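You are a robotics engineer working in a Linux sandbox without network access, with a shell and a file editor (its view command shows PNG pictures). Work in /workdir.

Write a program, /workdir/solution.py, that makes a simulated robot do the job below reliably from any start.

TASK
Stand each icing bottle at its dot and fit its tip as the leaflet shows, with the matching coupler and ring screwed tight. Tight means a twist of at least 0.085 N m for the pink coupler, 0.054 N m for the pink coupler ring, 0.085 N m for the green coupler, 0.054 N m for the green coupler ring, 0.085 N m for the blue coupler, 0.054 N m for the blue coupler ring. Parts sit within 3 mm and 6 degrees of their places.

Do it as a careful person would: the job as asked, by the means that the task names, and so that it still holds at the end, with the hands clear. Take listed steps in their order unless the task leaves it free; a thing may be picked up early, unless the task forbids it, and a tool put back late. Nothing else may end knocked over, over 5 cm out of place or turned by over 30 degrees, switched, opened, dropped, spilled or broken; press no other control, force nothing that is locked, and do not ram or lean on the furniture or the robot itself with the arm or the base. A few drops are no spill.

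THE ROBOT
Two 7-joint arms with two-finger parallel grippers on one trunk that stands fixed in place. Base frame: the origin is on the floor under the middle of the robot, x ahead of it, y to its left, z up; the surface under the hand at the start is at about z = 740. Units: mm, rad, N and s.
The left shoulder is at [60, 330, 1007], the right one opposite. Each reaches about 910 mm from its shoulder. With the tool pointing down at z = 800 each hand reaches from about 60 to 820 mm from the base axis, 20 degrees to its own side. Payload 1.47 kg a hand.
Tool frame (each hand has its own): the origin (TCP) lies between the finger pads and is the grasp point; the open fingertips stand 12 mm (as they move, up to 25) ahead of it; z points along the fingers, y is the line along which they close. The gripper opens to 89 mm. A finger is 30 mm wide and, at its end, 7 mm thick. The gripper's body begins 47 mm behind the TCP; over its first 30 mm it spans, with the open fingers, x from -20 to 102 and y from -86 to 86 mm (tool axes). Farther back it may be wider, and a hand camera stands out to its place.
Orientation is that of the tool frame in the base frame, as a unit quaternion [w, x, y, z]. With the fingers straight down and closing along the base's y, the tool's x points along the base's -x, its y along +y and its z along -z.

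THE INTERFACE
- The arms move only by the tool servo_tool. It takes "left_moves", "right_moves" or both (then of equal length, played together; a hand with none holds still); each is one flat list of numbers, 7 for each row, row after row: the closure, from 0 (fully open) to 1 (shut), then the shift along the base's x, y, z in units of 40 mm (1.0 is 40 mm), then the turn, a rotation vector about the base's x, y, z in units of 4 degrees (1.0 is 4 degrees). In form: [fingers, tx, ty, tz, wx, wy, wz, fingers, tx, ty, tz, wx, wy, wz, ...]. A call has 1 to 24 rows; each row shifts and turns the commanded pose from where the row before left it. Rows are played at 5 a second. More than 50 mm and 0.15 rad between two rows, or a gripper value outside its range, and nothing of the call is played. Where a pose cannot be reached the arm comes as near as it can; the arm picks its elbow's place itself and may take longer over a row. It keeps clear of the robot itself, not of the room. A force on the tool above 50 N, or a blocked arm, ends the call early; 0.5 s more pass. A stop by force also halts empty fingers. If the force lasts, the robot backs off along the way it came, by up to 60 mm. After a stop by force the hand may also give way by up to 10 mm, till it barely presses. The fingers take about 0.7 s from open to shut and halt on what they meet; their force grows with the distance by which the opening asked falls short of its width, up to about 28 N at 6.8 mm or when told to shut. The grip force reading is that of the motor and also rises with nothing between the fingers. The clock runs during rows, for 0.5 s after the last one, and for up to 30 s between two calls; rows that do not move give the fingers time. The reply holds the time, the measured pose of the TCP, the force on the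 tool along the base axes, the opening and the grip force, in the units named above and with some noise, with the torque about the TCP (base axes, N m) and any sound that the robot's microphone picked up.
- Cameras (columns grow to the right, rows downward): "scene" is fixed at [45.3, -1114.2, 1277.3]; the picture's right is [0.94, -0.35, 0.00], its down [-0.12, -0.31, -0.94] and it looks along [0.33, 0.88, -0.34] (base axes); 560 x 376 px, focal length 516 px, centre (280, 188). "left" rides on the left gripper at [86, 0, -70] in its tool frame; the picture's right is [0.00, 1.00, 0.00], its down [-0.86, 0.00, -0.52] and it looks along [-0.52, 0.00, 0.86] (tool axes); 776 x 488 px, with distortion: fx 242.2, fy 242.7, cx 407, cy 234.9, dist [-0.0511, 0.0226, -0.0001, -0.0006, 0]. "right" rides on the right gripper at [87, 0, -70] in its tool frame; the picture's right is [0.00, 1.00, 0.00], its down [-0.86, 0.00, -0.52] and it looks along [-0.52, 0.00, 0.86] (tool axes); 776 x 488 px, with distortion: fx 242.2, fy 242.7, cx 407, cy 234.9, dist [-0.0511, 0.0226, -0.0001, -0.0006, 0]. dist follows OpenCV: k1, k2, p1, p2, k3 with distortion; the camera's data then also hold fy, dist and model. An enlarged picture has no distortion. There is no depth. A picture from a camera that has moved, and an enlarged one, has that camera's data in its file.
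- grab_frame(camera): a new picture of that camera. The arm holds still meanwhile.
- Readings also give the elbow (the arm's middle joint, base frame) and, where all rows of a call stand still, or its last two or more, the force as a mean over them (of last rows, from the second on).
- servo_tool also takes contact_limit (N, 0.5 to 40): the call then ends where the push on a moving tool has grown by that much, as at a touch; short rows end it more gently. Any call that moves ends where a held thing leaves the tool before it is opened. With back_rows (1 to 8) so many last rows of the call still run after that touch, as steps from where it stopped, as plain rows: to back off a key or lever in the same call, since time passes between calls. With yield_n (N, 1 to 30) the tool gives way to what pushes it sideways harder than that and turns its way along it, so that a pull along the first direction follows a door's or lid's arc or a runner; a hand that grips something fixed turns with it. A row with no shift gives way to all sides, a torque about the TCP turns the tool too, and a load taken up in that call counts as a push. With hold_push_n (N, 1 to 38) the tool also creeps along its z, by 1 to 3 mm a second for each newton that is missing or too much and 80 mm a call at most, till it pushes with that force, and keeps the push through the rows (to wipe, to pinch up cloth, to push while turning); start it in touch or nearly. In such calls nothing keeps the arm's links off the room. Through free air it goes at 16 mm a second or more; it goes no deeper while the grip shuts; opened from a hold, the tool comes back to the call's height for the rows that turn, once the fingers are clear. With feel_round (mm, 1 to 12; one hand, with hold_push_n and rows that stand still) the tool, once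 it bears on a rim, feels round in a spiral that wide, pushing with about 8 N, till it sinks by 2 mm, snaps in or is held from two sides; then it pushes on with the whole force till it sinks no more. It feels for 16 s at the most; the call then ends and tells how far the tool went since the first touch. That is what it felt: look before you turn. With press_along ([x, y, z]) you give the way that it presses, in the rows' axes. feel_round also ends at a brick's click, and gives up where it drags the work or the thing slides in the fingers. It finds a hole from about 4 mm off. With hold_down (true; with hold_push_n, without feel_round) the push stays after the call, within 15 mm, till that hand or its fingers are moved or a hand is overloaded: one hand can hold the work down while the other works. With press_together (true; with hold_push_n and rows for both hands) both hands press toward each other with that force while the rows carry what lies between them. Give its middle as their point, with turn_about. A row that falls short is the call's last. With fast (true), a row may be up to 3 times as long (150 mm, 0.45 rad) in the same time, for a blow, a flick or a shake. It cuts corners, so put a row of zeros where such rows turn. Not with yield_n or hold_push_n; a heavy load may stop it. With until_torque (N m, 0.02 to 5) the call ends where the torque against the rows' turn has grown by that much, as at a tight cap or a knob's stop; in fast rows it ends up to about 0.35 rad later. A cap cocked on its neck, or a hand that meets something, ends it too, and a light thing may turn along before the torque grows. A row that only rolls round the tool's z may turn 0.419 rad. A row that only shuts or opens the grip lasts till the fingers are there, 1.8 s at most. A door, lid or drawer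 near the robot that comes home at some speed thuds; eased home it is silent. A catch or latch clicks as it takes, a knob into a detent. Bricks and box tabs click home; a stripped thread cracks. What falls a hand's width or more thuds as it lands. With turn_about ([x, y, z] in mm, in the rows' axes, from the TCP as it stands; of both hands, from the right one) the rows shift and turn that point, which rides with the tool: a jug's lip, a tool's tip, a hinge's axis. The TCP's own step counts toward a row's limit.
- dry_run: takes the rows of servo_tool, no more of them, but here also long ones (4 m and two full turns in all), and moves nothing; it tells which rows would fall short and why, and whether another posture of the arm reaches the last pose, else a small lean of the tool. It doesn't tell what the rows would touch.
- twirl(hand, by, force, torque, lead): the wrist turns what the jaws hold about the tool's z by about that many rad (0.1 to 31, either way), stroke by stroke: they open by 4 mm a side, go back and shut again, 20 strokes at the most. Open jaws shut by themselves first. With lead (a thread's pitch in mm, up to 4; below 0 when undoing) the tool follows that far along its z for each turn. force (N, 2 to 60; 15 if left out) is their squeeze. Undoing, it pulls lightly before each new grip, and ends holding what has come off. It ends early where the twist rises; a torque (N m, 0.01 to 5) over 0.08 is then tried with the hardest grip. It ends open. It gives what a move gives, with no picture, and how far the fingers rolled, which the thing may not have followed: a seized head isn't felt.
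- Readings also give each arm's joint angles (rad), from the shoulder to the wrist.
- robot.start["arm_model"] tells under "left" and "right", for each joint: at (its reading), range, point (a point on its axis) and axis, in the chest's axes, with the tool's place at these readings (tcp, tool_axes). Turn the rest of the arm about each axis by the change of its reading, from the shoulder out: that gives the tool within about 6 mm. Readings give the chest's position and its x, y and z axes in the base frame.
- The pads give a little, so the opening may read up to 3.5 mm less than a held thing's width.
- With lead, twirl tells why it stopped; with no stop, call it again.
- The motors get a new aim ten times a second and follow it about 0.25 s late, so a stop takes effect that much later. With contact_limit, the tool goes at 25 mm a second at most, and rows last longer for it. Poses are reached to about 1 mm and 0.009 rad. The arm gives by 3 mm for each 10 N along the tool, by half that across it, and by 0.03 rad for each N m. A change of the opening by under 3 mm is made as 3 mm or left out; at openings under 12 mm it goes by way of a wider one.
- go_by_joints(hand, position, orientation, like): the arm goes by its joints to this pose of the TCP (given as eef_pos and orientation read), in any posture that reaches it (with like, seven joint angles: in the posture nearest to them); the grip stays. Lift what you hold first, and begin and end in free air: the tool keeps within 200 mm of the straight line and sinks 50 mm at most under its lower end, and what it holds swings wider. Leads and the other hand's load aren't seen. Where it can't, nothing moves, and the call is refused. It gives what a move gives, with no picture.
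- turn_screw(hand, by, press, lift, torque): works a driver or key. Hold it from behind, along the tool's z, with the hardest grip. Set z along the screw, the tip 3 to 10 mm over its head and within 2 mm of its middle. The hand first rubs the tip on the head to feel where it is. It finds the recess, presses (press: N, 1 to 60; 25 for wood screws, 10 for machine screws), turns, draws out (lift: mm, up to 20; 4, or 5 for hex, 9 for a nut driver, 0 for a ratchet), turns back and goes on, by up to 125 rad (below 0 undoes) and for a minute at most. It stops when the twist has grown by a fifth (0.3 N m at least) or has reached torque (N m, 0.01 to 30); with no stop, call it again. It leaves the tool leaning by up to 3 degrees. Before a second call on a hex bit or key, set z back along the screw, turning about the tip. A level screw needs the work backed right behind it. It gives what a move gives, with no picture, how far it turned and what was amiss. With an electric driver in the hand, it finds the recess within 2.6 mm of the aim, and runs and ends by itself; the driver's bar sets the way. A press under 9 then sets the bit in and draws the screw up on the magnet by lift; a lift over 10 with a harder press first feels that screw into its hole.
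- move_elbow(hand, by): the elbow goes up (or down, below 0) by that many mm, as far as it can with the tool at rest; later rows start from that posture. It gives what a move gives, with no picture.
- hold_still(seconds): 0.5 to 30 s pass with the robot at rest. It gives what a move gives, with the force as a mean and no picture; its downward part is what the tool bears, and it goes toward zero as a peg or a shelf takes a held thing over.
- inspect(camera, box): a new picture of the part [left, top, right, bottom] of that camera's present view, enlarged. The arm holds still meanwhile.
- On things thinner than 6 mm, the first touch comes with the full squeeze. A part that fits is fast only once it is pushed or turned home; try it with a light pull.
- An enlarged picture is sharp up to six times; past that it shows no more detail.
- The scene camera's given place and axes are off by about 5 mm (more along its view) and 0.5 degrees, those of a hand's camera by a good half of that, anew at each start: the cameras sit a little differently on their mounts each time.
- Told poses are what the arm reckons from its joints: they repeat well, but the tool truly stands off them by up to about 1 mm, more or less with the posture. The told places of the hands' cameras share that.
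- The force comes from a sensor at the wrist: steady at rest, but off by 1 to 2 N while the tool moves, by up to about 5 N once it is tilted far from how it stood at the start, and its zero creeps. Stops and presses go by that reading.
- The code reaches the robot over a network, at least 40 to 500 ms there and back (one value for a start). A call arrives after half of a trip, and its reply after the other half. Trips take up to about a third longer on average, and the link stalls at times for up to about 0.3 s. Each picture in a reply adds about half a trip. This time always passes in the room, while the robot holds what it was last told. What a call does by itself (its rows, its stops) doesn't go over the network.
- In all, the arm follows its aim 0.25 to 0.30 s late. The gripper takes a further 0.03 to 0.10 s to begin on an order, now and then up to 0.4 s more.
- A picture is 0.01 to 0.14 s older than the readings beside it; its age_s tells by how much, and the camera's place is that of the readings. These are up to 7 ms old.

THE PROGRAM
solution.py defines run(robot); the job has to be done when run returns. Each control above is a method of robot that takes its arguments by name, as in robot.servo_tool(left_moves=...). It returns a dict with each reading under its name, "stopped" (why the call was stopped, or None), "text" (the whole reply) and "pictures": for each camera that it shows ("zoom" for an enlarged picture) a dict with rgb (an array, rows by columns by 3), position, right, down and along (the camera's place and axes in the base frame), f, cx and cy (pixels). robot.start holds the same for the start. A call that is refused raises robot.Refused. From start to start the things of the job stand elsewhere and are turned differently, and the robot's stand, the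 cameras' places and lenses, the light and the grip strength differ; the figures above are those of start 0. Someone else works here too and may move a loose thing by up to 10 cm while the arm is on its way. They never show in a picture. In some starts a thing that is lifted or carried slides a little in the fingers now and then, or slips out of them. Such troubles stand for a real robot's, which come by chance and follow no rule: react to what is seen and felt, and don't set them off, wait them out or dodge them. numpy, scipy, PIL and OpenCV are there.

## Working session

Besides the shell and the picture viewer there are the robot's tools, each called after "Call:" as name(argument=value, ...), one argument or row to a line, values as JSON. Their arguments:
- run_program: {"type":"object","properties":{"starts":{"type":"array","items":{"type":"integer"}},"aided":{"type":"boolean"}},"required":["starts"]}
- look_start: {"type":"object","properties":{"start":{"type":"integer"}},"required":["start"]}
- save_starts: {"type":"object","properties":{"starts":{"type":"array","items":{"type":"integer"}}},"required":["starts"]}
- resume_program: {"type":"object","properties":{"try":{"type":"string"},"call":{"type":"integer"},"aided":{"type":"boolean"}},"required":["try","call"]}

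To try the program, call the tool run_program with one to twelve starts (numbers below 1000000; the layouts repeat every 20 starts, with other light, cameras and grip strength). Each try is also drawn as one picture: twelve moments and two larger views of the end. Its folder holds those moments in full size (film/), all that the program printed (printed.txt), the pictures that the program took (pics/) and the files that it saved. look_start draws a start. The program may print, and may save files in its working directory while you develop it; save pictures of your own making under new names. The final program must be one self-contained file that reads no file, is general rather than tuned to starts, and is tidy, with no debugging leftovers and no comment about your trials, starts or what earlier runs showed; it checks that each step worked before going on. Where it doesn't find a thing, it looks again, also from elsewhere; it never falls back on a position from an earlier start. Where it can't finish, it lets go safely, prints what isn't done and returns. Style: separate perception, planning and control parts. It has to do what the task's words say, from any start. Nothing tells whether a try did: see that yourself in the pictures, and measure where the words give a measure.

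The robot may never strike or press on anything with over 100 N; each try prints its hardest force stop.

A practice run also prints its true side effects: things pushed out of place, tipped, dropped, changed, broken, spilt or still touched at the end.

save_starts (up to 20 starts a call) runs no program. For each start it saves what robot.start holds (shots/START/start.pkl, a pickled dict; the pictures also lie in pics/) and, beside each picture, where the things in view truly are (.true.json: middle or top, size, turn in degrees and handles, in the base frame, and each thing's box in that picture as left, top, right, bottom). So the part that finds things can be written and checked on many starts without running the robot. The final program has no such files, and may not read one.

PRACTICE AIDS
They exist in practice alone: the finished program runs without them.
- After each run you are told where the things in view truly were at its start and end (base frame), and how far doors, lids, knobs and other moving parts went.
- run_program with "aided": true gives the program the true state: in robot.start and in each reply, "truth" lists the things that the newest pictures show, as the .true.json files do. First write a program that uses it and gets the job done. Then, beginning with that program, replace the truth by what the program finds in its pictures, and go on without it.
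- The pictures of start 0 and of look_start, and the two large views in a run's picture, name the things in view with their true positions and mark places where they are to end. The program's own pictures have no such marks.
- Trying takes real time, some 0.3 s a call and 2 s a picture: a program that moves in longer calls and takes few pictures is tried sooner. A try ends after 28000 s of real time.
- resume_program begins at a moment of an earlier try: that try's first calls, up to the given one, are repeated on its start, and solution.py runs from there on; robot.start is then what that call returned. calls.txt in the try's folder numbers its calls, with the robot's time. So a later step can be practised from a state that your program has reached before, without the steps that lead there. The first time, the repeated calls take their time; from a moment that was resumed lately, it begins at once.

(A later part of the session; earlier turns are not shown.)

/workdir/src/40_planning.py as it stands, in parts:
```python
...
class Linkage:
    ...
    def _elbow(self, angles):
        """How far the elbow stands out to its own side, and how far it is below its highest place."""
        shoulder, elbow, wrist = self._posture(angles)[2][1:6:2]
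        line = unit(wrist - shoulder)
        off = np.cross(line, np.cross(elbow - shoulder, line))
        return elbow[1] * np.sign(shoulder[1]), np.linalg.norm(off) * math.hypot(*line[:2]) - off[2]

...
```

Call:
run_program(
  starts=[617,602,649],
  aided=true,
)

```text
start 617: the program ran to its end; ended at 481 s after 215 calls; force stops 0; side effects: none; picture: runs/045_start617/film.png
truly, at the start (base frame, mm): icing bottle stand middle [497.0, -135.0, 758.0], turned -90.0 degrees; pink icing bottle middle [690.0, 70.0, 787.0], turned -116.0 degrees; gold star tip middle [545.0, -509.0, 757.0], turned -3.0 degrees; green icing bottle middle [543.0, 148.0, 787.0], turned 10.0 degrees; copper leaf tip middle [490.0, -332.0, 757.0], turned 25.0 degrees; blue icing bottle middle [452.0, 80.0, 787.0], turned -90.0 degrees; steel round tip middle [567.0, -400.0, 757.0], turned 113.0 degrees; pink coupler middle [335.0, -68.0, 757.0], turned 95.0 degrees; pink coupler ring middle [383.0, -263.0, 746.0], turned 14.0 degrees; green coupler middle [309.0, 139.0, 757.0], turned 117.0 degrees; green coupler ring middle [417.0, -412.0, 746.0], turned -24.0 degrees; blue coupler middle [300.0, 242.0, 757.0], turned 155.0 degrees; blue coupler ring middle [324.0, -235.0, 746.0], turned -115.0 degrees; icing bottle leaflet middle [721.0, -206.0, 873.0], turned -83.0 degrees
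truly, at the end (base frame, mm): icing bottle stand middle [497.0, -135.0, 758.0], turned -90.0 degrees; pink icing bottle middle [690.0, 70.0, 787.0], turned -116.0 degrees; gold star tip middle [545.0, -509.0, 757.0], turned -3.0 degrees; green icing bottle middle [543.0, 148.0, 787.0], turned 10.0 degrees; copper leaf tip middle [490.0, -332.0, 757.0], turned 25.0 degrees; blue icing bottle middle [452.0, 80.0, 787.0], turned -90.0 degrees; steel round tip middle [567.0, -400.0, 757.0], turned 113.0 degrees; pink coupler middle [335.0, -68.0, 757.0], turned 95.0 degrees; pink coupler ring middle [383.0, -263.0, 746.0], turned 14.0 degrees; green coupler middle [309.0, 139.0, 757.0], turned 117.0 degrees; green coupler ring middle [417.0, -412.0, 746.0], turned -24.0 degrees; blue coupler middle [300.0, 242.0, 757.0], turned 155.0 degrees; blue coupler ring middle [324.0, -235.0, 746.0], turned -115.0 degrees; letter a type middle [382.0, -835.0, 749.0], turned -5.0 degrees; letter o type middle [452.0, -825.0, 749.0], turned -70.0 degrees; icing bottle leaflet middle [721.0, -206.0, 873.0], turned -83.0 degrees
[214] troubles 0 of 28
[214] Not done: pink bottle, green bottle, blue bottle, pink coupler, green coupler, blue coupler, gold tip, copper tip, steel tip, pink ring, green ring, b
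calls 214 time 481

start 602: the program ran to its end; ended at 537 s after 227 calls; force stops 0; side effects: none; picture: runs/045_start602/film.png
truly, at the start (base frame, mm): icing bottle stand middle [658.0, -124.0, 758.0], turned 86.0 degrees; pink icing bottle middle [820.0, 121.0, 787.0], turned -137.0 degrees; gold star tip middle [604.0, -521.0, 757.0], turned 136.0 degrees; green icing bottle middle [783.0, 218.0, 787.0], turned 26.0 degrees; copper leaf tip middle [705.0, -338.0, 757.0], turned -114.0 degrees; blue icing bottle middle [704.0, 97.0, 787.0], turned 33.0 degrees; steel round tip middle [646.0, -465.0, 757.0], turned -16.0 degrees; pink coupler middle [533.0, -40.0, 757.0], turned -149.0 degrees; pink coupler ring middle [516.0, -268.0, 746.0], turned 119.0 degrees; green coupler middle [452.0, 80.0, 757.0], turned 84.0 degrees; green coupler ring middle [583.0, -426.0, 746.0], turned -105.0 degrees; blue coupler middle [618.0, 104.0, 757.0], turned 159.0 degrees; blue coupler ring middle [633.0, -310.0, 746.0], turned 174.0 degrees
truly, at the end (base frame, mm): icing bottle stand middle [658.0, -124.0, 758.0], turned 86.0 degrees; pink icing bottle middle [820.0, 121.0, 787.0], turned -137.0 degrees; gold star tip middle [604.0, -521.0, 757.0], turned 136.0 degrees; green icing bottle middle [783.0, 218.0, 787.0], turned 26.0 degrees; copper leaf tip middle [705.0, -338.0, 757.0], turned -114.0 degrees; blue icing bottle middle [704.0, 97.0, 787.0], turned 33.0 degrees; steel round tip middle [646.0, -465.0, 757.0], turned -16.0 degrees; pink coupler middle [533.0, -40.0, 757.0], turned -149.0 degrees; pink coupler ring middle [516.0, -268.0, 746.0], turned 119.0 degrees; green coupler middle [452.0, 80.0, 757.0], turned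 84.0 degrees; green coupler ring middle [583.0, -426.0, 746.0], turned -105.0 degrees; blue coupler middle [618.0, 104.0, 757.0], turned 159.0 degrees; blue coupler ring middle [633.0, -310.0, 746.0], turned 174.0 degrees; icing bottle leaflet middle [859.0, -221.0, 873.0], turned -89.0 degrees
[227] troubles 0 of 28
[227] Not done: pink bottle, green bottle, blue bottle, pink coupler, green coupler, blue coupler, gold tip, copper tip, steel tip, pink ring, green ring, b
calls 227 time 537

start 649: the program ran to its end; ended at 584 s after 216 calls; force stops 0; side effects: none; picture: runs/045_start649/film.png
truly, at the start (base frame, mm): icing bottle stand middle [446.0, -134.0, 758.0], turned -120.0 degrees; pink icing bottle middle [571.0, 184.0, 787.0], turned 33.0 degrees; gold star tip middle [573.0, -455.0, 757.0], turned -131.0 degrees; green icing bottle middle [441.0, 251.0, 787.0], turned 130.0 degrees; copper leaf tip middle [534.0, -380.0, 757.0], turned 62.0 degrees; blue icing bottle middle [500.0, 60.0, 787.0], turned 134.0 degrees; steel round tip middle [503.0, -322.0, 757.0], turned -116.0 degrees; pink coupler middle [302.0, -50.0, 757.0], turned -80.0 degrees; pink coupler ring middle [342.0, -379.0, 746.0], turned -46.0 degrees; green coupler middle [430.0, 71.0, 757.0], turned -172.0 degrees; green coupler ring middle [468.0, -466.0, 746.0], turned 16.0 degrees; blue coupler middle [341.0, 173.0, 757.0], turned 113.0 degrees; blue coupler ring middle [379.0, -318.0, 746.0], turned -81.0 degrees; icing bottle leaflet middle [787.0, -148.0, 873.0], turned -97.0 degrees
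truly, at the end (base frame, mm): icing bottle stand middle [446.0, -134.0, 758.0], turned -120.0 degrees; pink icing bottle middle [571.0, 184.0, 787.0], turned 33.0 degrees; gold star tip middle [573.0, -455.0, 757.0], turned -131.0 degrees; green icing bottle middle [441.0, 251.0, 787.0], turned 130.0 degrees; copper leaf tip middle [534.0, -380.0, 757.0], turned 62.0 degrees; blue icing bottle middle [500.0, 60.0, 787.0], turned 134.0 degrees; steel round tip middle [503.0, -322.0, 757.0], turned -116.0 degrees; pink coupler middle [302.0, -50.0, 757.0], turned -80.0 degrees; pink coupler ring middle [342.0, -379.0, 746.0], turned -46.0 degrees; green coupler middle [430.0, 71.0, 757.0], turned -172.0 degrees; green coupler ring middle [468.0, -466.0, 746.0], turned 16.0 degrees; blue coupler middle [341.0, 173.0, 757.0], turned 113.0 degrees; blue coupler ring middle [379.0, -318.0, 746.0], turned -81.0 degrees; letter a type middle [382.0, -835.0, 749.0], turned -5.0 degrees; letter o type middle [452.0, -825.0, 749.0], turned -70.0 degrees
[216] troubles 0 of 28
[216] Not done: pink bottle, green bottle, blue bottle, pink coupler, green coupler, blue coupler, gold tip, copper tip, steel tip, pink ring, green ring, b
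calls 216 time 584
```

```bash
cd /workdir && python - <<'E'
import sys; sys.path.insert(0,'/workdir/tools'); from ed import sub
sub('40','''            winding = abs(posture[2])
            if winding < self.STOP if way < 0 else winding < self.WOUND and self._elbow(posture)[0] < room - 15:
''','''            most_wound, farthest = (self.STOP, math.inf) if way < 0 else (self.WOUND, room - 15)
            if abs(posture[2]) < most_wound and self._elbow(posture)[0] < farthest:
''')
E
cp -r src src_v7; cat src/00_head.py; sed -n 1,58p src/10_geometry.py; cat src/20_models.py
```

```text
"""Stand three icing bottles at their dots and fit each with its coupler, tip and ring.

The file has five parts: geometry, models of the things, perception, planning and control,
followed by the job that ties them together. Lengths are in mm, angles in rad.
"""
import copy
import itertools
import math
from dataclasses import dataclass, replace

import cv2
import numpy as np
from scipy.optimize import least_squares
from scipy.spatial import cKDTree
from scipy.spatial.transform import Rotation

TABLE = 740.0
FULL_OPENING = 88.9
EYE = np.array([86.0, 0.0, -70.0])   # the place of a hand's camera in the tool frame
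UP = np.array([0.0, 0.0, 1.0])
COLOURS = ("pink", "green", "blue")
LEAFLET_TIPS = {"pink": "gold", "green": "copper", "blue": "steel"}
LEAFLET_STEPS = ("bottle", "coupler", "tip", "ring")


class Trouble(Exception):
    """A step did not work out; the job looks again and makes a new attempt."""


# ======================================================================================
# Geometry
# ======================================================================================

def rotation(vector):
    return cv2.Rodrigues(np.asarray(vector, float))[0]


def rotation_vector(matrix):
    return Rotation.from_matrix(matrix).as_rotvec()


def unit(vectors):
    return vectors / (np.linalg.norm(vectors, axis=-1, keepdims=True) + 1e-9)


def wrapped(angle, period=2 * math.pi):
    return (angle + period / 2) % period - period / 2


def bearing(vector):
    return math.atan2(vector[1], vector[0])


def flat_distance(a, b):
    return math.hypot(a[0] - b[0], a[1] - b[1])


def margin_round(points, margin):
    """The points with a margin on all four sides."""
    return np.concatenate([points + [x, y, 0] for x in (-margin, margin) for y in (-margin, margin)])


class Pose:
    """A rigid placement: the origin and the axes (as columns) of one frame in another."""

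    def __init__(self, origin=(0, 0, 0), axes=np.eye(3)):
        self.origin = np.array(origin, float)
        self.axes = np.array(axes, float)

    @classmethod
    def upright(cls, origin, yaw=0.0):
        return cls(origin, rotation([0, 0, yaw]))

    def __matmul__(self, other):
        return Pose(self.outward(other.origin), self.axes @ other.axes)

    def inverse(self):
        return Pose(-self.origin @ self.axes, self.axes.T)

    def outward(self, points):
        return np.asarray(points, float) @ self.axes.T + self.origin

    def inward(self, points):
        return (np.asarray(points, float) - self.origin) @ self.axes

    def shifted(self, by):

# ======================================================================================
# Models of the parts, the stand and the hand
# ======================================================================================

def outline_of(corners, spacing):
    """Middles and spans of short pieces along a closed polygon."""
    middles, spans = [], []
    for start, end in zip(corners, np.roll(corners, -1, 0)):
        count = math.ceil(np.linalg.norm(end - start) / spacing)
        middles += [start + (end - start) * (i + 0.5) / count for i in range(count)]
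        spans += [(end - start) / count] * count
    return np.array(middles), np.array(spans)


class Solid:
    """A body made by sweeping a profile round its own z axis; z = 0 is its foot.

    A profile row is (height, half width, corner radius, edge, paint). A corner radius of None
    makes the section round. The edge at that row is SHARP (always seen), SMOOTH (seen as an
    outline) or RAGGED (of no use), and `paint` is the look of the surface up to the next row.
    The rows run up the outside and then down the bore. `lying` gives the leans (degrees) at which
    the body can lie on a table, `period` the turn after which it looks the same again, and `crown`
    a closed line of points along a toothed rim.
    """
    RAGGED, SMOOTH, SHARP = range(3)
    GLIMPSE = 0.15   # a view that shows less of the paint tells nothing

    def __init__(self, rows, lying, period=0.0, crown=None):
        self.lying, self.period = np.radians(lying), period
        self._crown = np.zeros((2, 0, 3)) if crown is None else outline_of(crown, 1.0)
        rows = [(z, half, half if corner is None else corner, edge, paint) for z, half, corner, edge, paint in rows]
        self.height = max(row[0] for row in rows)
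        self.radius = max(row[1] for row in rows)
        self.square = any(row[1] != row[2] for row in rows)
        top = next(i for i, row in enumerate(rows) if row[0] == self.height)
        self._outside = np.array([row[:3] for row in rows[:top + 1]], float).T
        self._bore = np.array([row[:2] for row in rows[:top:-1]], float).T
        self._build_mesh(self._divided(rows, self.height / 20 + 1.5))

    def _divided(self, rows, longest):
        divided = []
        for row, following in zip(rows, rows[1:] + rows[:1]):
            start, end = np.array(row[:3], float), np.array(following[:3], float)
            count = math.ceil(np.linalg.norm((end - start)[:2]) / longest) if row[4] else 1
            divided += [(*(start + (end - start) * i / count), self.SMOOTH if i else row[3], row[4])
                        for i in range(count)]
        return divided

    def _section(self):
        """Corner offsets and outward directions of the vertices of one section."""
        if not self.square:
            angles = np.arange(48) * math.pi / 24
            return np.zeros((48, 2)), np.column_stack([np.cos(angles), np.sin(angles)])
        quarter = [(1 + 1j, np.exp(1j * a)) for a in np.linspace(0, math.pi / 2, 9)]
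        quarter += [(x + 1j, 1j) for x in np.linspace(1, -1, 10)[1:-1]]
        whole = np.concatenate([np.array(quarter) * 1j ** k for k in range(4)])
        return [np.column_stack([column.real, column.imag]) for column in whole.T]

    def _build_mesh(self, rows):
        z, half, corner, edge, paint = (np.array(column) for column in zip(*rows))
        offsets, directions = self._section()
        flat = (half - corner + 1e-3)[:, None, None] * offsets + corner[:, None, None] * directions
        here = np.dstack([flat, np.repeat(z[:, None], len(offsets), 1)])
        beside, above = np.roll(here, -1, 1), np.roll(here, -1, 0)
        across = np.roll(beside, -1, 0)
        self._middles = ((here + beside + above + across) / 4).reshape(-1, 3)
        self._areas = np.cross(across - here, above - beside).reshape(-1, 3) / 2
        self._paints = np.repeat(paint, len(offsets))
        faces = np.arange(len(self._middles)).reshape(here.shape[:2])
        self._edge_middles = np.concatenate([here + beside, here + above]).reshape(-1, 3) / 2
        self._edge_spans = np.concatenate([beside - here, above - here]).reshape(-1, 3)
        self._edge_faces = np.array([np.tile(faces.ravel(), 2),
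                                     np.concatenate([np.roll(faces, 1, 0), np.roll(faces, 1, 1)]).ravel()])
        self._edge_kinds = np.concatenate([np.repeat(edge, len(offsets)),
                                           np.where(self._paints == "", self.RAGGED, self.SMOOTH)])
        self._edge_kinds[np.abs(self._edge_spans).sum(1) < 0.05] = self.RAGGED
        self.skin = here[:int(np.argmax(z)) + 1, ::3].reshape(-1, 3)

    def contains(self, points):
        z = points[..., 2]
        half, corner = (np.interp(z, self._outside[0], row) for row in self._outside[1:])
        beyond = np.maximum(np.abs(points[..., :2]) - (half - corner)[..., None], 0)
        within = np.hypot(beyond[..., 0], beyond[..., 1]) < corner - 0.15
        filled = np.hypot(points[..., 0], points[..., 1]) > np.interp(z, *self._bore) + 0.1
        return within & filled & (z > 0.1) & (z < self.height - 0.1)

    def hides(self, points, eye):
        """Which of the points, given in the body's frame, the body hides from the eye."""
        middle, size = UP * self.height / 2, math.hypot(self.radius, self.height / 2) + 2
        rays = unit(eye - points)
        nearest = np.sum((middle - points) * rays, axis=1)
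        near = np.linalg.norm(points + rays * nearest[:, None] - middle, axis=1) < size
        first, last = np.maximum(nearest[near] - size, 0.5), np.maximum(nearest[near] + size, 0.5)
        depths = first[:, None] + (last - first)[:, None] * np.linspace(0, 1, 28) ** 1.6
        hidden = np.zeros(len(points), bool)
        hidden[near] = self.contains(points[near, None] + rays[near, None] * depths[..., None]).any(1)
        return hidden

    def _facing(self, eye):
        return np.sum(unit(eye - self._middles) * self._areas, axis=1)

    def edges(self, eye):
        """Middles and spans of the outline and of the sharp edges that face the eye."""
        front = (self._facing(eye) > 0)[self._edge_faces]
        outline = (front[0] != front[1]) & (self._edge_kinds != self.RAGGED)
        shown = outline | (front[0] & (self._edge_kinds == self.SHARP))
        return np.concatenate([[self._edge_middles[shown], self._edge_spans[shown]], self._crown], axis=1)

    def spins(self, step):
        """Turns about its own axis, `step` degrees apart, that make it look different."""
        return np.arange(0, self.period + 1e-3 - math.radians(step), math.radians(step)) if self.period else [0.0]

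    def faces(self, eye, up):
        """Points and paints spread evenly over the painted surface that faces the eye.

        Steel has a look of its own only where it mirrors what is above the table.
        """
        rays, normals = unit(eye - self._middles), unit(self._areas)
        skyward = 2 * np.sum(rays * normals, axis=1) * (normals @ up) - rays @ up > 0.1
        painted = (self._paints != "") & ((self._paints != "steel") | skyward)
        total = np.cumsum(np.maximum(self._facing(eye), 0) * painted)
        chosen = np.searchsorted(total, (np.arange(1, 121) * 0.618034) % 1 * total[-1])
        return self._middles[chosen], self._paints[chosen]


BOTTLE_FILL = 65.3


def bottle_solid(paint):
    sharp, smooth, ragged = Solid.SHARP, Solid.SMOOTH, Solid.RAGGED
    return Solid([(0, 19.3, 5.6, smooth, paint), (2.7, 22, 8.3, smooth, paint), (BOTTLE_FILL, 22, 8.3, sharp, "white"),
                  (72.5, 22, 8.3, smooth, "white"), (74.6, 21, 8.3, smooth, "white"), (80, 13.5, None, smooth, "white"),
                  (92, 13.5, None, smooth, "white"), (94, 12.7, None, sharp, "white"), (94, 11, None, sharp, ""),
                  (81, 11, None, ragged, paint), (80.9, 0, None, ragged, ""), (0, 0, None, ragged, "")],
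                 lying=(90, 180), period=math.pi / 2)


def coupler_solid(paint):
    sharp, smooth, ragged = Solid.SHARP, Solid.SMOOTH, Solid.RAGGED
    return Solid([(0, 17.7, None, smooth, paint), (14.8, 17.7, None, smooth, paint), (16, 17.1, None, smooth, paint),
                  (16.01, 9.8, None, ragged, paint), (25, 9.7, None, smooth, paint), (25.01, 7.4, None, ragged, paint),
                  (35, 5.8, None, sharp, paint), (35, 4.4, None, sharp, ""), (13, 4.4, None, ragged, ""),
                  (12.9, 13.7, None, ragged, ""), (0, 13.7, None, sharp, paint)], lying=(90, 122, 180))


def ring_solid(paint):
    sharp, smooth, ragged = Solid.SHARP, Solid.SMOOTH, Solid.RAGGED
    return Solid([(0, 14.2, None, smooth, paint), (1, 14.8, None, smooth, paint), (11.8, 14.8, None, smooth, paint),
                  (13, 14.2, None, sharp, paint), (13, 9.6, None, sharp, ""), (10, 9.6, None, ragged, ""),
                  (9.9, 12.2, None, ragged, ""), (0, 12.2, None, sharp, paint)], lying=(90, 180))


def tip_solid(paint):
    sharp, smooth, ragged = Solid.SHARP, Solid.SMOOTH, Solid.RAGGED
    skirt = [(0, 10.5, None, smooth, paint), (1.2, 10.5, None, sharp, paint),
             (1.21, 9.15, None, sharp, paint), (11, 9.15, None, smooth, paint)]
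    bore = [(25, 0, None, ragged, ""), (2, 0, None, ragged, ""), (0, 8.6, None, sharp, paint)]
    if paint == "steel":
        return Solid([*skirt, (34, 2.8, None, sharp, paint), (34, 2.2, None, sharp, ""), *bore], lying=(105.5,))
    angles = np.arange(48) * math.pi / 24
    if paint == "gold":   # the star has six teeth, the leaf two points
        period, top, z = math.pi / 3, 5.3, 34 - 48 / math.pi * np.abs(wrapped(angles, math.pi / 3))
    else:
        period, top, z = math.pi, 4.6, 34 - 9 * np.abs(np.sin(angles))
    radius, notch = np.interp(z, [11, 34], [8.95, top - 0.2]), np.interp(26, [11, 34], [9.15, top])
    return Solid([*skirt, (26, notch, None, ragged, ""), (34, top, None, ragged, ""), (34, top, None, ragged, ""),
                  (25.1, notch, None, ragged, ""), *bore], lying=(100.5, 180), period=period,
                 crown=np.column_stack([radius * np.cos(angles), radius * np.sin(angles), z]))


@dataclass(frozen=True)
class Kind:
    """What the job needs to know about one kind of part."""
    solid: object       # makes its Solid from a paint
    seat: float         # height of its foot above the pocket's floor when it is home
    entry: float        # the same when it rests loose on its thread
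    approach: float     # height above the pocket's floor of what it has to pass first
    width: float        # between the fingers
    grips: tuple        # heights on the part at which the fingers close, as it stands and as it lies
    rights: float = 0   # the lean (degrees) from which it drops back onto its foot, if it does
    touch: float = 3.0  # N with which it is set down
    pitch: float = 0.0  # of its thread
    twist: float = 0.0  # N m with which it is tightened


KINDS = {
    "bottle": Kind(bottle_solid, seat=0, entry=0, approach=30, width=44, grips=(51, 49), rights=14, touch=8),
    "coupler": Kind(coupler_solid, seat=82, entry=90, approach=94, width=36, grips=(9, 8), rights=32,
                    touch=4, pitch=4, twist=0.2),
    "tip": Kind(tip_solid, seat=107, entry=107, approach=117, width=18, grips=(9, 11)),
    "ring": Kind(ring_solid, seat=99, entry=105, approach=141, width=30, grips=(8, 6), rights=45,
                 pitch=3, twist=0.14),
}


class Part:
    """One loose part, with where it was last seen."""

    def __init__(self, step, colour):
        self.step, self.colour, self.kind = step, colour, KINDS[step]
        self.paint = LEAFLET_TIPS[colour] if step == "tip" else colour
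        self.name = f"{self.paint} {step}"
        self.solid = self.kind.solid(self.paint)
        self.pose = None       # where it was last seen
        self.lost = False      # it has to be looked for again
        self.askew = False     # it was found in none of its resting poses, but propped up or on an edge
        self.mounted = False   # on its place in the stand, though perhaps not tight yet
        self.done = False
        self.attempts = 0
        self.misses = []       # the grasps that have failed since it was last moved
        self.balks = []        # the stances in which setting it down has been tried

    @property
    def middle(self):
        return self.pose.outward(UP * self.solid.height / 2)

    @property
    def skin(self):
        return self.pose.outward(self.solid.skin)

    @property
    def stands(self):
        return self.pose.lean < 0.5

    @property
    def lies(self):
        return 0.5 < self.pose.lean < 2.6

    @property
    def grip(self):
        return self.kind.grips[not self.stands]

    def balks_in(self, stance):
        return sum(map(stance.resembles, self.balks))

    def resting(self, place, yaw, lean=0.0):
        """Its pose with its middle over `place`, a point of the surface that it rests on."""
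        axes = rotation([0, 0, yaw]) @ rotation([0, lean, 0])
        middle = axes[:, 2] * self.solid.height / 2
        return Pose(place - np.array([middle[0], middle[1], np.min(self.solid.skin @ axes[2])]), axes)


class StandBody:
    """The block with three square pockets in a row and a coloured dot beside each."""
    HALF = np.array([130.0, 50.0])
    TOP, RIM, FLOOR, PITCH = 36.0, 34.8, 6.0, 85.0
    POCKET_Y, POCKET_HALF, DOT_Y, DOT_RADIUS = 10.0, 22.6, -33.0, 9.0
    GLIMPSE = 0.0   # its edges tell even where all dots are hidden

    def __init__(self, colours):
        self.places = dict(zip(colours, (-self.PITCH, 0.0, self.PITCH)))
        square = np.array([[1, 1, 0], [-1, 1, 0], [-1, -1, 0], [1, -1, 0]])
        circle = np.array([[math.cos(a), math.sin(a), 0] for a in np.arange(24) * math.pi / 12])
        shapes = [square * [*self.HALF, 0] + UP * self.RIM]
        for x in self.places.values():
            shapes += [square * self.POCKET_HALF + [x, self.POCKET_Y, self.RIM],
                       circle * self.DOT_RADIUS + [x, self.DOT_Y, self.TOP]]
        self._edges = [np.concatenate(column) for column in zip(*(outline_of(shape, 6) for shape in shapes))]
        self._dots = np.concatenate([circle[::3] * 5 + [x, self.DOT_Y, self.TOP] for x in self.places.values()])
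        self._paints = np.repeat(list(self.places), 8)
        self.skin = np.array([[x, y, z] for x in np.linspace(-130, 130, 27) for y in np.linspace(-50, 50, 11)
                              for z in (0, 18, 36) if z == 36 or abs(x) == 130 or abs(y) == 50], float)

    def pocket(self, colour):
        return np.array([self.places[colour], self.POCKET_Y, self.FLOOR])

    def hides(self, points, eye):
        share = (self.TOP - points[:, 2:]) / (eye[2] - points[:, 2:])
        x, y = (points + (eye - points) * share)[:, :2].T
        on_block = (np.abs(x) < self.HALF[0]) & (np.abs(y) < self.HALF[1])
        in_pocket = np.maximum(np.abs(wrapped(x, self.PITCH)), np.abs(y - self.POCKET_Y)) < self.POCKET_HALF
        return (points[:, 2] < self.RIM - 1) & on_block & ~in_pocket

    def edges(self, eye):
        return self._edges

    def faces(self, eye, up):
        return self._dots, self._paints


def fingertip_reach(width):
    """How far the fingertips stand ahead of the TCP; they swing on 55 mm links."""
    return math.sqrt(55 ** 2 - (width / 2 - 9) ** 2) - 30.04


def hand_boxes(width):
    """The hand as boxes (low corner, high corner) in the tool frame."""
    tip, inner = fingertip_reach(width), width / 2
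    finger = [((-16, inner, tip - 12), (16, inner + 7, tip)),
              ((-16, inner, tip - 32), (16, inner + 13, tip - 12)),
              ((-16, inner, tip - 50), (16, inner + 30, tip - 32)),
              ((-16, inner + 4, tip - 75), (16, inner + 42, tip - 50))]
    mirrored = [((lo[0], -hi[1], lo[2]), (hi[0], -lo[1], hi[2])) for lo, hi in finger]
    body = [((-20, -60, -77), (36, 60, -47)), ((-38, -62, -150), (38, 62, -77)),
            ((-62, -18, -135), (-38, 18, -90)), ((-48, -48, -300), (48, 48, -150))]
    camera = [((66, -22, -108), (118, 22, -56)), ((38, -22, -140), (100, 22, -100))]
    return np.array(finger + mirrored + body + camera, float)
```

```bash
cd /workdir && cat src/30_views.py src/32_fit.py
```

```text
# ======================================================================================
# Perception: pictures, camera calibration and the fitting of models to pictures
# ======================================================================================

WOOD_CHROMA = np.array([0.24, 0.44], np.float32)


def ramp(value, low, high):
    return np.clip((value - low) / (high - low), 0, 1)


PAINTS = {  # how much a pixel looks like each paint, from log(R/G), log(G/B) and brightness
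    "pink": lambda a, b, light: ramp(a, 0.3, 0.45) * ramp(a - b, 0.25, 0.5),
    "green": lambda a, b, light: ramp(-a, 0.0, 0.2) * ramp(b, 0.25, 0.45),
    "blue": lambda a, b, light: ramp(-a - b, 0.05, 0.3) * ramp(-b, -0.15, 0.0) * ramp(-a, -0.05, 0.05),
    "gold": lambda a, b, light: ramp(b, 0.66, 0.9) * ramp(a, 0.15, 0.28) * ramp(0.2 * b - a, -0.36, -0.28),
    "copper": lambda a, b, light: ramp(a - 0.2 * b, 0.29, 0.38) * ramp(b - a, -0.15, 0.0),
    "white": lambda a, b, light: ramp(-np.abs(b - 0.05), -0.3, -0.2) * ramp(-np.abs(a - 0.05), -0.25, -0.15),
    "wood": lambda a, b, light: ramp(-np.abs(a - 0.27), -0.25, -0.2) * ramp(b, 0.2, 0.26) * ramp(light, 3.6, 3.8),
}


def camera_pose(picture):
    u, _, vt = np.linalg.svd(np.column_stack([picture["right"], picture["down"], picture["along"]]))
    return Pose(picture["position"], u @ vt)


class Camera:
    """A hand camera: its told mount, the correction to that mount, and its colour cast."""

    def __init__(self, picture, hand):
        self.mount = hand.inverse() @ camera_pose(picture)
        self.correction = Pose()
        self.cast = np.zeros(2, np.float32)
        self.size = np.array(picture["rgb"].shape[1::-1])
        self.focal = np.array([picture["f"], picture["fy"]])
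        self.centre = np.array([picture["cx"], picture["cy"]]) - 0.5
        self.distortion = np.array(picture["dist"], float)
        self.matrix = np.array([[self.focal[0], 0, self.centre[0]], [0, self.focal[1], self.centre[1]], [0, 0, 1]])
        self.straighten = cv2.initUndistortRectifyMap(self.matrix, self.distortion, None, self.matrix,
                                                      tuple(self.size), cv2.CV_32FC1)

    def box_around(self, hand, points):
        """The part of the picture, taken from this pose of the hand, that holds the points."""
        local = (hand @ self.mount @ self.correction).inward(points)
        local[:, 2] = np.maximum(local[:, 2], 20)
        pixels = cv2.projectPoints(local, np.zeros(3), np.zeros(3), self.matrix, self.distortion)[0][:, 0]
        half = self.size / 2 * np.clip(np.max(np.ptp(pixels, axis=0) / self.size), 1 / 5, 0.98)
        middle = np.clip((pixels.min(0) + pixels.max(0)) / 2, half + 1, self.size - half - 1)
        return [int(v) for v in (*(middle - half), *(middle + half))]


class View:
    """One picture of a hand camera, as a pinhole picture with a known pose."""

    def __init__(self, picture, camera, tcp, width):
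        self.camera = camera
        self.hand = Pose(tcp, camera_pose(picture).axes @ camera.mount.axes.T)
        self.told = self.hand @ camera.mount
        self.focal = np.array([picture["f"], picture.get("fy", picture["f"])])
        self.centre = np.array([picture["cx"], picture["cy"]]) - 0.5
        self.rgb = picture["rgb"]
        if "dist" in picture:
            self.rgb = cv2.remap(self.rgb, *camera.straighten, cv2.INTER_CUBIC, borderMode=cv2.BORDER_REPLICATE)
        self.size = np.array(self.rgb.shape[1::-1])
        self._fingers = hand_boxes(width)[:10]
        self._cache = {}

    @property
    def pose(self):
        return self.told @ self.camera.correction

    def project(self, points):
        local = self.pose.inward(points)
        return local[..., :2] / np.maximum(local[..., 2:], 1e-3) * self.focal + self.centre

    def rays(self, pixels):
        flat = (pixels - self.centre) / self.focal
        return np.concatenate([flat, np.ones_like(flat[..., :1])], -1)

    def pixels_per_mm(self, point):
        return self.focal[0] / max(self.pose.inward(point)[2], 20)

    def sample(self, image, points):
        pixels = np.clip(self.project(points), -10, 5000).astype(np.float32)
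        return cv2.remap(image, pixels, None, cv2.INTER_LINEAR)

    def behind_hand(self, points):
        eye = self.hand.inward(self.pose.origin)
        rays = (self.hand.inward(points) - eye)[:, None, None]
        crossings = (self._fingers - eye) / np.where(np.abs(rays) < 1e-6, 1e-6, rays)
        enter, leave = crossings.min(2).max(2), crossings.max(2).min(2)
        return ((enter < np.minimum(leave, 1)) & (leave > 0)).any(1)

    def shows(self, points, things):
        """Which points are in the picture and hidden neither by the hand nor by the things."""
        pixels = self.project(points)
        shown = np.all((pixels > 3) & (pixels < self.size - 4), axis=1) & ~self.behind_hand(points)
        for body, pose in things:
            if shown.any():
                shown[shown] = ~body.hides(pose.inward(points[shown]), pose.inward(self.pose.origin))
        return shown

    def _cached(self, key, make):
        if key not in self._cache:
            self._cache[key] = make()
        return self._cache[key]

    def clear(self):
        """A mask of the pixels that the hand does not cover."""
        def make():
            pixels = np.stack(np.meshgrid(*(np.arange(3, n, 6.0) for n in self.size)), -1)
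            covered = self.behind_hand(self.pose.outward(self.rays(pixels).reshape(-1, 3) * 500))
            covered = cv2.dilate(covered.reshape(pixels.shape[:2]).astype(np.float32), np.ones((3, 3)))
            return 1 - cv2.resize(covered, tuple(self.size), interpolation=cv2.INTER_NEAREST)
        return self._cached("clear", make)

    def channels(self, blur):
        """Log(R/G), log(G/B) and log brightness, smoothed by `blur` pixels."""
        red, green, blue = cv2.split(np.log(cv2.GaussianBlur(self.rgb.astype(np.float32), (0, 0), blur) + 6))
        return red - green - self.camera.cast[0], green - blue - self.camera.cast[1], (red + green + blue) / 3

    def paint(self, name):
        """How much each pixel looks like the paint, from 0 to 1."""
        def make():
            return self._steel() if name == "steel" else PAINTS[name](*self.channels(0.8))
        return self._cached(name, lambda: make() * self.clear())

    def _steel(self):
        """Steel mirrors the table; only its level faces show, as narrow patches greyer than the wood."""
        scale = self.focal[0] / (self.pose.origin[2] - TABLE)
        a, b, _ = self.channels(max(0.7, 0.4 * scale))
        around = cv2.morphologyEx(b, cv2.MORPH_CLOSE, np.ones((2 * round(7 * scale) + 1,) * 2))
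        neutral = cv2.erode(ramp(-np.abs(a - 0.17), -0.3, -0.2), np.ones((5, 5)))
        return ramp(around - b, 0.06, 0.2) * ramp(around, 0.25, 0.35) * ramp(-around, -0.9, -0.75) * neutral

    def contrast(self, blur):
        """The products (xx, xy, yy) of the gradients, scaled so that any clear edge peaks near 1."""
        def make():
            tensor = 0
            for channel, weight in zip(self.channels(blur), (1.5, 1.0, 0.7)):
                dx, dy = (cv2.Scharr(channel, -1, *order, scale=weight * blur / 12.8) for order in ((1, 0), (0, 1)))
                tensor = tensor + cv2.merge([dx * dx, dx * dy, dy * dy])
            strongest = cv2.dilate(tensor[..., 0] + tensor[..., 2], np.ones((2 * round(blur * 1.2) + 1,) * 2))
            return tensor / (strongest + 0.08 ** 2)[..., None]
        return self._cached(blur, make)


def level_colours(camera, views):
    """Set the camera's colour cast so that the table top has its usual colour."""
    camera.cast = np.zeros(2, np.float32)
    chroma = []
    for view in views:
        a, b, light = (channel[::4, ::4] for channel in view.channels(1.0))
        wooden = (a > 0.05) & (a < 0.6) & (b > 0.24) & (b < 1) & (light > 4) & (view.clear()[::4, ::4] > 0)
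        chroma.append(np.column_stack([a[wooden], b[wooden]]))
    camera.cast = (np.median(np.concatenate(chroma), axis=0) - WOOD_CHROMA).astype(np.float32)


def level_grid(low, high, spacing, z):
    x, y = np.meshgrid(np.arange(low[0], high[0], spacing), np.arange(low[1], high[1], spacing), indexing="ij")
    return np.dstack([x, y, np.full(x.shape, z)])


def grain_matches(views, reach):
    """Patches of the table's grain found in two views: the views, both rays and a weight matrix."""
    middle = np.mean([view.pose.origin for view in views], axis=0)
    grid = level_grid(middle - 420, middle + 420, 1.0, TABLE)
    half, margin, tops = 22, 60, []
    for view in views:
        grain = view.sample(view.channels(0.6)[2], grid)
        steep = np.linalg.norm(grid - view.pose.origin, axis=2) < 1.7 * (view.pose.origin[2] - TABLE)
        usable = ((view.sample(view.paint("wood"), grid) > 0.3) & steep).astype(np.uint8)
        tops.append((cv2.GaussianBlur(grain, (0, 0), 1.0) - cv2.GaussianBlur(grain, (0, 0), 5),
                     cv2.erode(cv2.medianBlur(usable, 5), np.ones((57, 57)), borderValue=0)))
    matches = []
    for (i, (first, first_usable)), (j, (second, second_usable)) in itertools.combinations(enumerate(tops), 2):
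        cells = np.argwhere((first_usable & second_usable)[margin:-margin:30, margin:-margin:30]) * 30 + margin
        for x, y in cells:
            wide = half + reach
            scores = cv2.matchTemplate(second[x - wide:x + wide + 1, y - wide:y + wide + 1],
                                       first[x - half:x + half + 1, y - half:y + half + 1], cv2.TM_CCOEFF_NORMED)
            _, best, _, (v, u) = cv2.minMaxLoc(scores)
            if best < 0.6 or min(u, v) == 0 or max(u, v) == 2 * reach:
                continue
            s = scores[u - 1:u + 2, v - 1:v + 2].astype(float)
            twist = (s[2, 0] + s[0, 2] - s[2, 2] - s[0, 0]) / 4
            curve = np.array([[2 * s[1, 1] - s[0, 1] - s[2, 1], twist], [twist, 2 * s[1, 1] - s[1, 0] - s[1, 2]]])
            if np.linalg.eigvalsh(curve)[0] < 1e-3:
                continue
            shift = np.linalg.solve(curve, [(s[2, 1] - s[0, 1]) / 2, (s[1, 2] - s[1, 0]) / 2]) + [u - reach, v - reach]
            matches.append((i, j, views[i].rays(views[i].project(grid[x, y])),
                            views[j].rays(views[j].project(grid[x, y] + [*shift, 0])),
                            np.linalg.cholesky(curve / (1.02 - best)).T))
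    return matches


def calibrate(camera, views):
    """Correct the camera's mount so that all views agree on the grain of the table top."""
    told_axes = np.array([view.told.axes for view in views])
    told_origins = np.array([view.told.origin for view in views])
    scale = np.concatenate([[5] * 3, [0.01] * 3, np.tile([0.15] * 3 + [0.0006] * 3, len(views))])
    unknowns = np.zeros(len(scale))

    def misfit(values, first, second, first_rays, second_rays, weights):
        mount, play = (values * scale)[:6], (values * scale)[6:].reshape(-1, 6)
        axes = Rotation.from_rotvec(play[:, 3:]).as_matrix() @ told_axes @ rotation(mount[3:])
        origins = told_origins + told_axes @ mount[:3] + play[:, :3]

        def on_table(index, rays):
            rays = np.einsum("nij,nj->ni", axes[index], rays)
            return origins[index, :2] + rays[:, :2] * (TABLE - origins[index, 2:]) / rays[:, 2:]

        gaps = np.einsum("nij,nj->ni", weights, on_table(first, first_rays) - on_table(second, second_rays)) / 0.15
        return np.concatenate([0.5 * (np.sign(gaps) * np.sqrt(np.log1p(gaps ** 2))).ravel(), values])

    for reach in (16, 4):
        matches = grain_matches(views, reach)
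        if len(matches) < 20:
            return False
        columns = [np.array(column) for column in zip(*matches)]
        unknowns = least_squares(misfit, unknowns, args=columns, max_nfev=40).x
        camera.correction = Pose(unknowns[:3] * scale[:3], rotation(unknowns[3:6] * scale[3:6]))
    return True


@dataclass
class Match:
    """A body laid over pictures, with the shares of its edges and of its paint that they bear out."""
    pose: Pose
    edges: float = 0.0
    paint: float = 0.0
    seen: float = 0.0

    @property
    def score(self):
        return self.edges + self.paint

    @property
    def painted(self):
        return self.paint > 0.65 and self.seen > 0.5


def edge_probes(view, body, pose, others):
    """The body's visible edge points with their normals and lengths in the picture."""
    middles, spans = body.edges(pose.inward(view.pose.origin))
    middles, spans = pose.outward(middles), spans @ pose.axes.T
    shown = view.shows(middles, [(body, pose), *others])
    middles, spans = middles[shown], spans[shown]
    along = view.project(middles + spans / 2) - view.project(middles - spans / 2)
    lengths = np.linalg.norm(along, axis=1) + 1e-9
    return middles, along[:, ::-1] * [1, -1] / lengths[:, None], lengths


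def edge_strength(tensors, normals):
    x, y = normals[..., 0], normals[..., 1]
    return tensors[..., 0] * x * x + 2 * tensors[..., 1] * x * y + tensors[..., 2] * y * y


def blur_for(pixels):
    return 0.8 * 2 ** int(np.clip(round(math.log2(pixels / 0.8)), 0, 3))


def best_shift(views, body, pose, shifts, coarseness, others):
    """Try the body at each shift from the pose and return the best match."""
    edges, paint, length, area, seen = np.zeros(len(shifts)), np.zeros(len(shifts)), 1e-9, 1e-9, 0.0
    for view in views:
        points, paints = body.faces(pose.inward(view.pose.origin), pose.axes[2])
        points = pose.outward(points)
        shown = view.shows(points, [(body, pose), *others])
        if shown.mean() < body.GLIMPSE:
            continue
        scale = view.pixels_per_mm(pose.origin)
        for name in set(paints[shown]):
            paint += scale * view.sample(view.paint(name), points[shown & (paints == name)] + shifts[:, None]).sum(1)
        area += scale * shown.sum()
        seen += shown.mean()
        points, normals, lengths = edge_probes(view, body, pose, others)
        if len(points):
            tensors = view.sample(view.contrast(blur_for(coarseness * scale)), points + shifts[:, None])
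            edges += edge_strength(tensors, normals) @ lengths
            length += lengths.sum()
    best = int(np.argmax(edges / length + paint / area))
    return Match(pose.shifted(shifts[best]), edges[best] / length, paint[best] / area, seen)


def sweep(views, body, poses, axes, reach, others=()):
    """The best match among the poses, each shifted by up to `reach` along the given axes."""
    step = max(reach) / (6 if np.count_nonzero(reach) > 1 else 14)
    spans = [np.arange(-round(r / step), round(r / step) + 1) * step for r in reach]
    shifts = np.array(list(itertools.product(*spans))) @ axes.T
    return max((best_shift(views, body, pose, shifts, 0.6 * step, others) for pose in poses), key=lambda m: m.score)


def edge_gaps(view, points, normals, reach):
    """How far (pixels, along the normals) the nearest clear edges lie from the points, and their strength."""
    blur = blur_for(reach / 4)
    steps = np.linspace(-reach - 2 * blur, reach + 2 * blur, 33)
    pixels = view.project(points)[:, None] + normals[:, None] * steps[:, None]
    tensors = cv2.remap(view.contrast(blur), pixels.astype(np.float32), None, cv2.INTER_CUBIC)
    strength = edge_strength(tensors, normals[:, None])
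    before, here, after = strength[:, :-2], strength[:, 1:-1], strength[:, 2:]
    peaks = np.where((here > before) & (here >= after), here, 0) * np.exp(-(steps[1:-1] / (reach + blur)) ** 2)
    best = (np.arange(len(points)), np.argmax(peaks, axis=1))
    between = (after - before)[best] / np.maximum(2 * (2 * here - before - after)[best], 1e-6)
    return steps[1:-1][best[1]] + np.clip(between, -0.5, 0.5) * (steps[1] - steps[0]), peaks[best]


def refine(views, body, pose, frame, spread, others=(), reach=2.0):
    """Pull the body's edges onto those of the pictures.

    The body moves along and about the axes of `frame`; `spread` says for each of these six
    motions how far it may be expected to go.
    """
    spread, motion, start = np.array(spread, float), np.zeros(6), pose
    for window in reach * np.array([1, 0.8, 0.6, 0.4, 0.3, 0.2]):
        normal, pull = np.eye(6), -motion
        for view in views:
            points, normals, lengths = edge_probes(view, body, pose, others)
            if len(points) < 5:
                continue
            scale = view.pixels_per_mm(pose.origin)
            tolerance = max(window * scale, 1.2)
            gaps, strength = edge_gaps(view, points, normals, tolerance)
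            ways = np.concatenate([np.broadcast_to(frame.axes.T[:, None], (3, len(points), 3)),
                                   np.cross(frame.axes.T[:, None], points - frame.origin)])
            slopes = np.sum((view.project(points + ways * 1e-3) - view.project(points)) * normals, -1).T * 1e3 * spread
            weights = strength / (1 + (2 * gaps / tolerance) ** 2) * lengths / (6 * scale * (0.3 + 0.1 * scale) ** 2)
            normal += slopes.T @ (slopes * weights[:, None])
            pull = pull + slopes.T @ (gaps * weights)
        motion = motion + np.linalg.solve(normal, pull)
        pose = frame @ Pose(motion[:3] * spread[:3], rotation(motion[3:] * spread[3:])) @ frame.inverse() @ start
    return best_shift(views, body, pose, np.zeros((1, 3)), 0.3, others)
```

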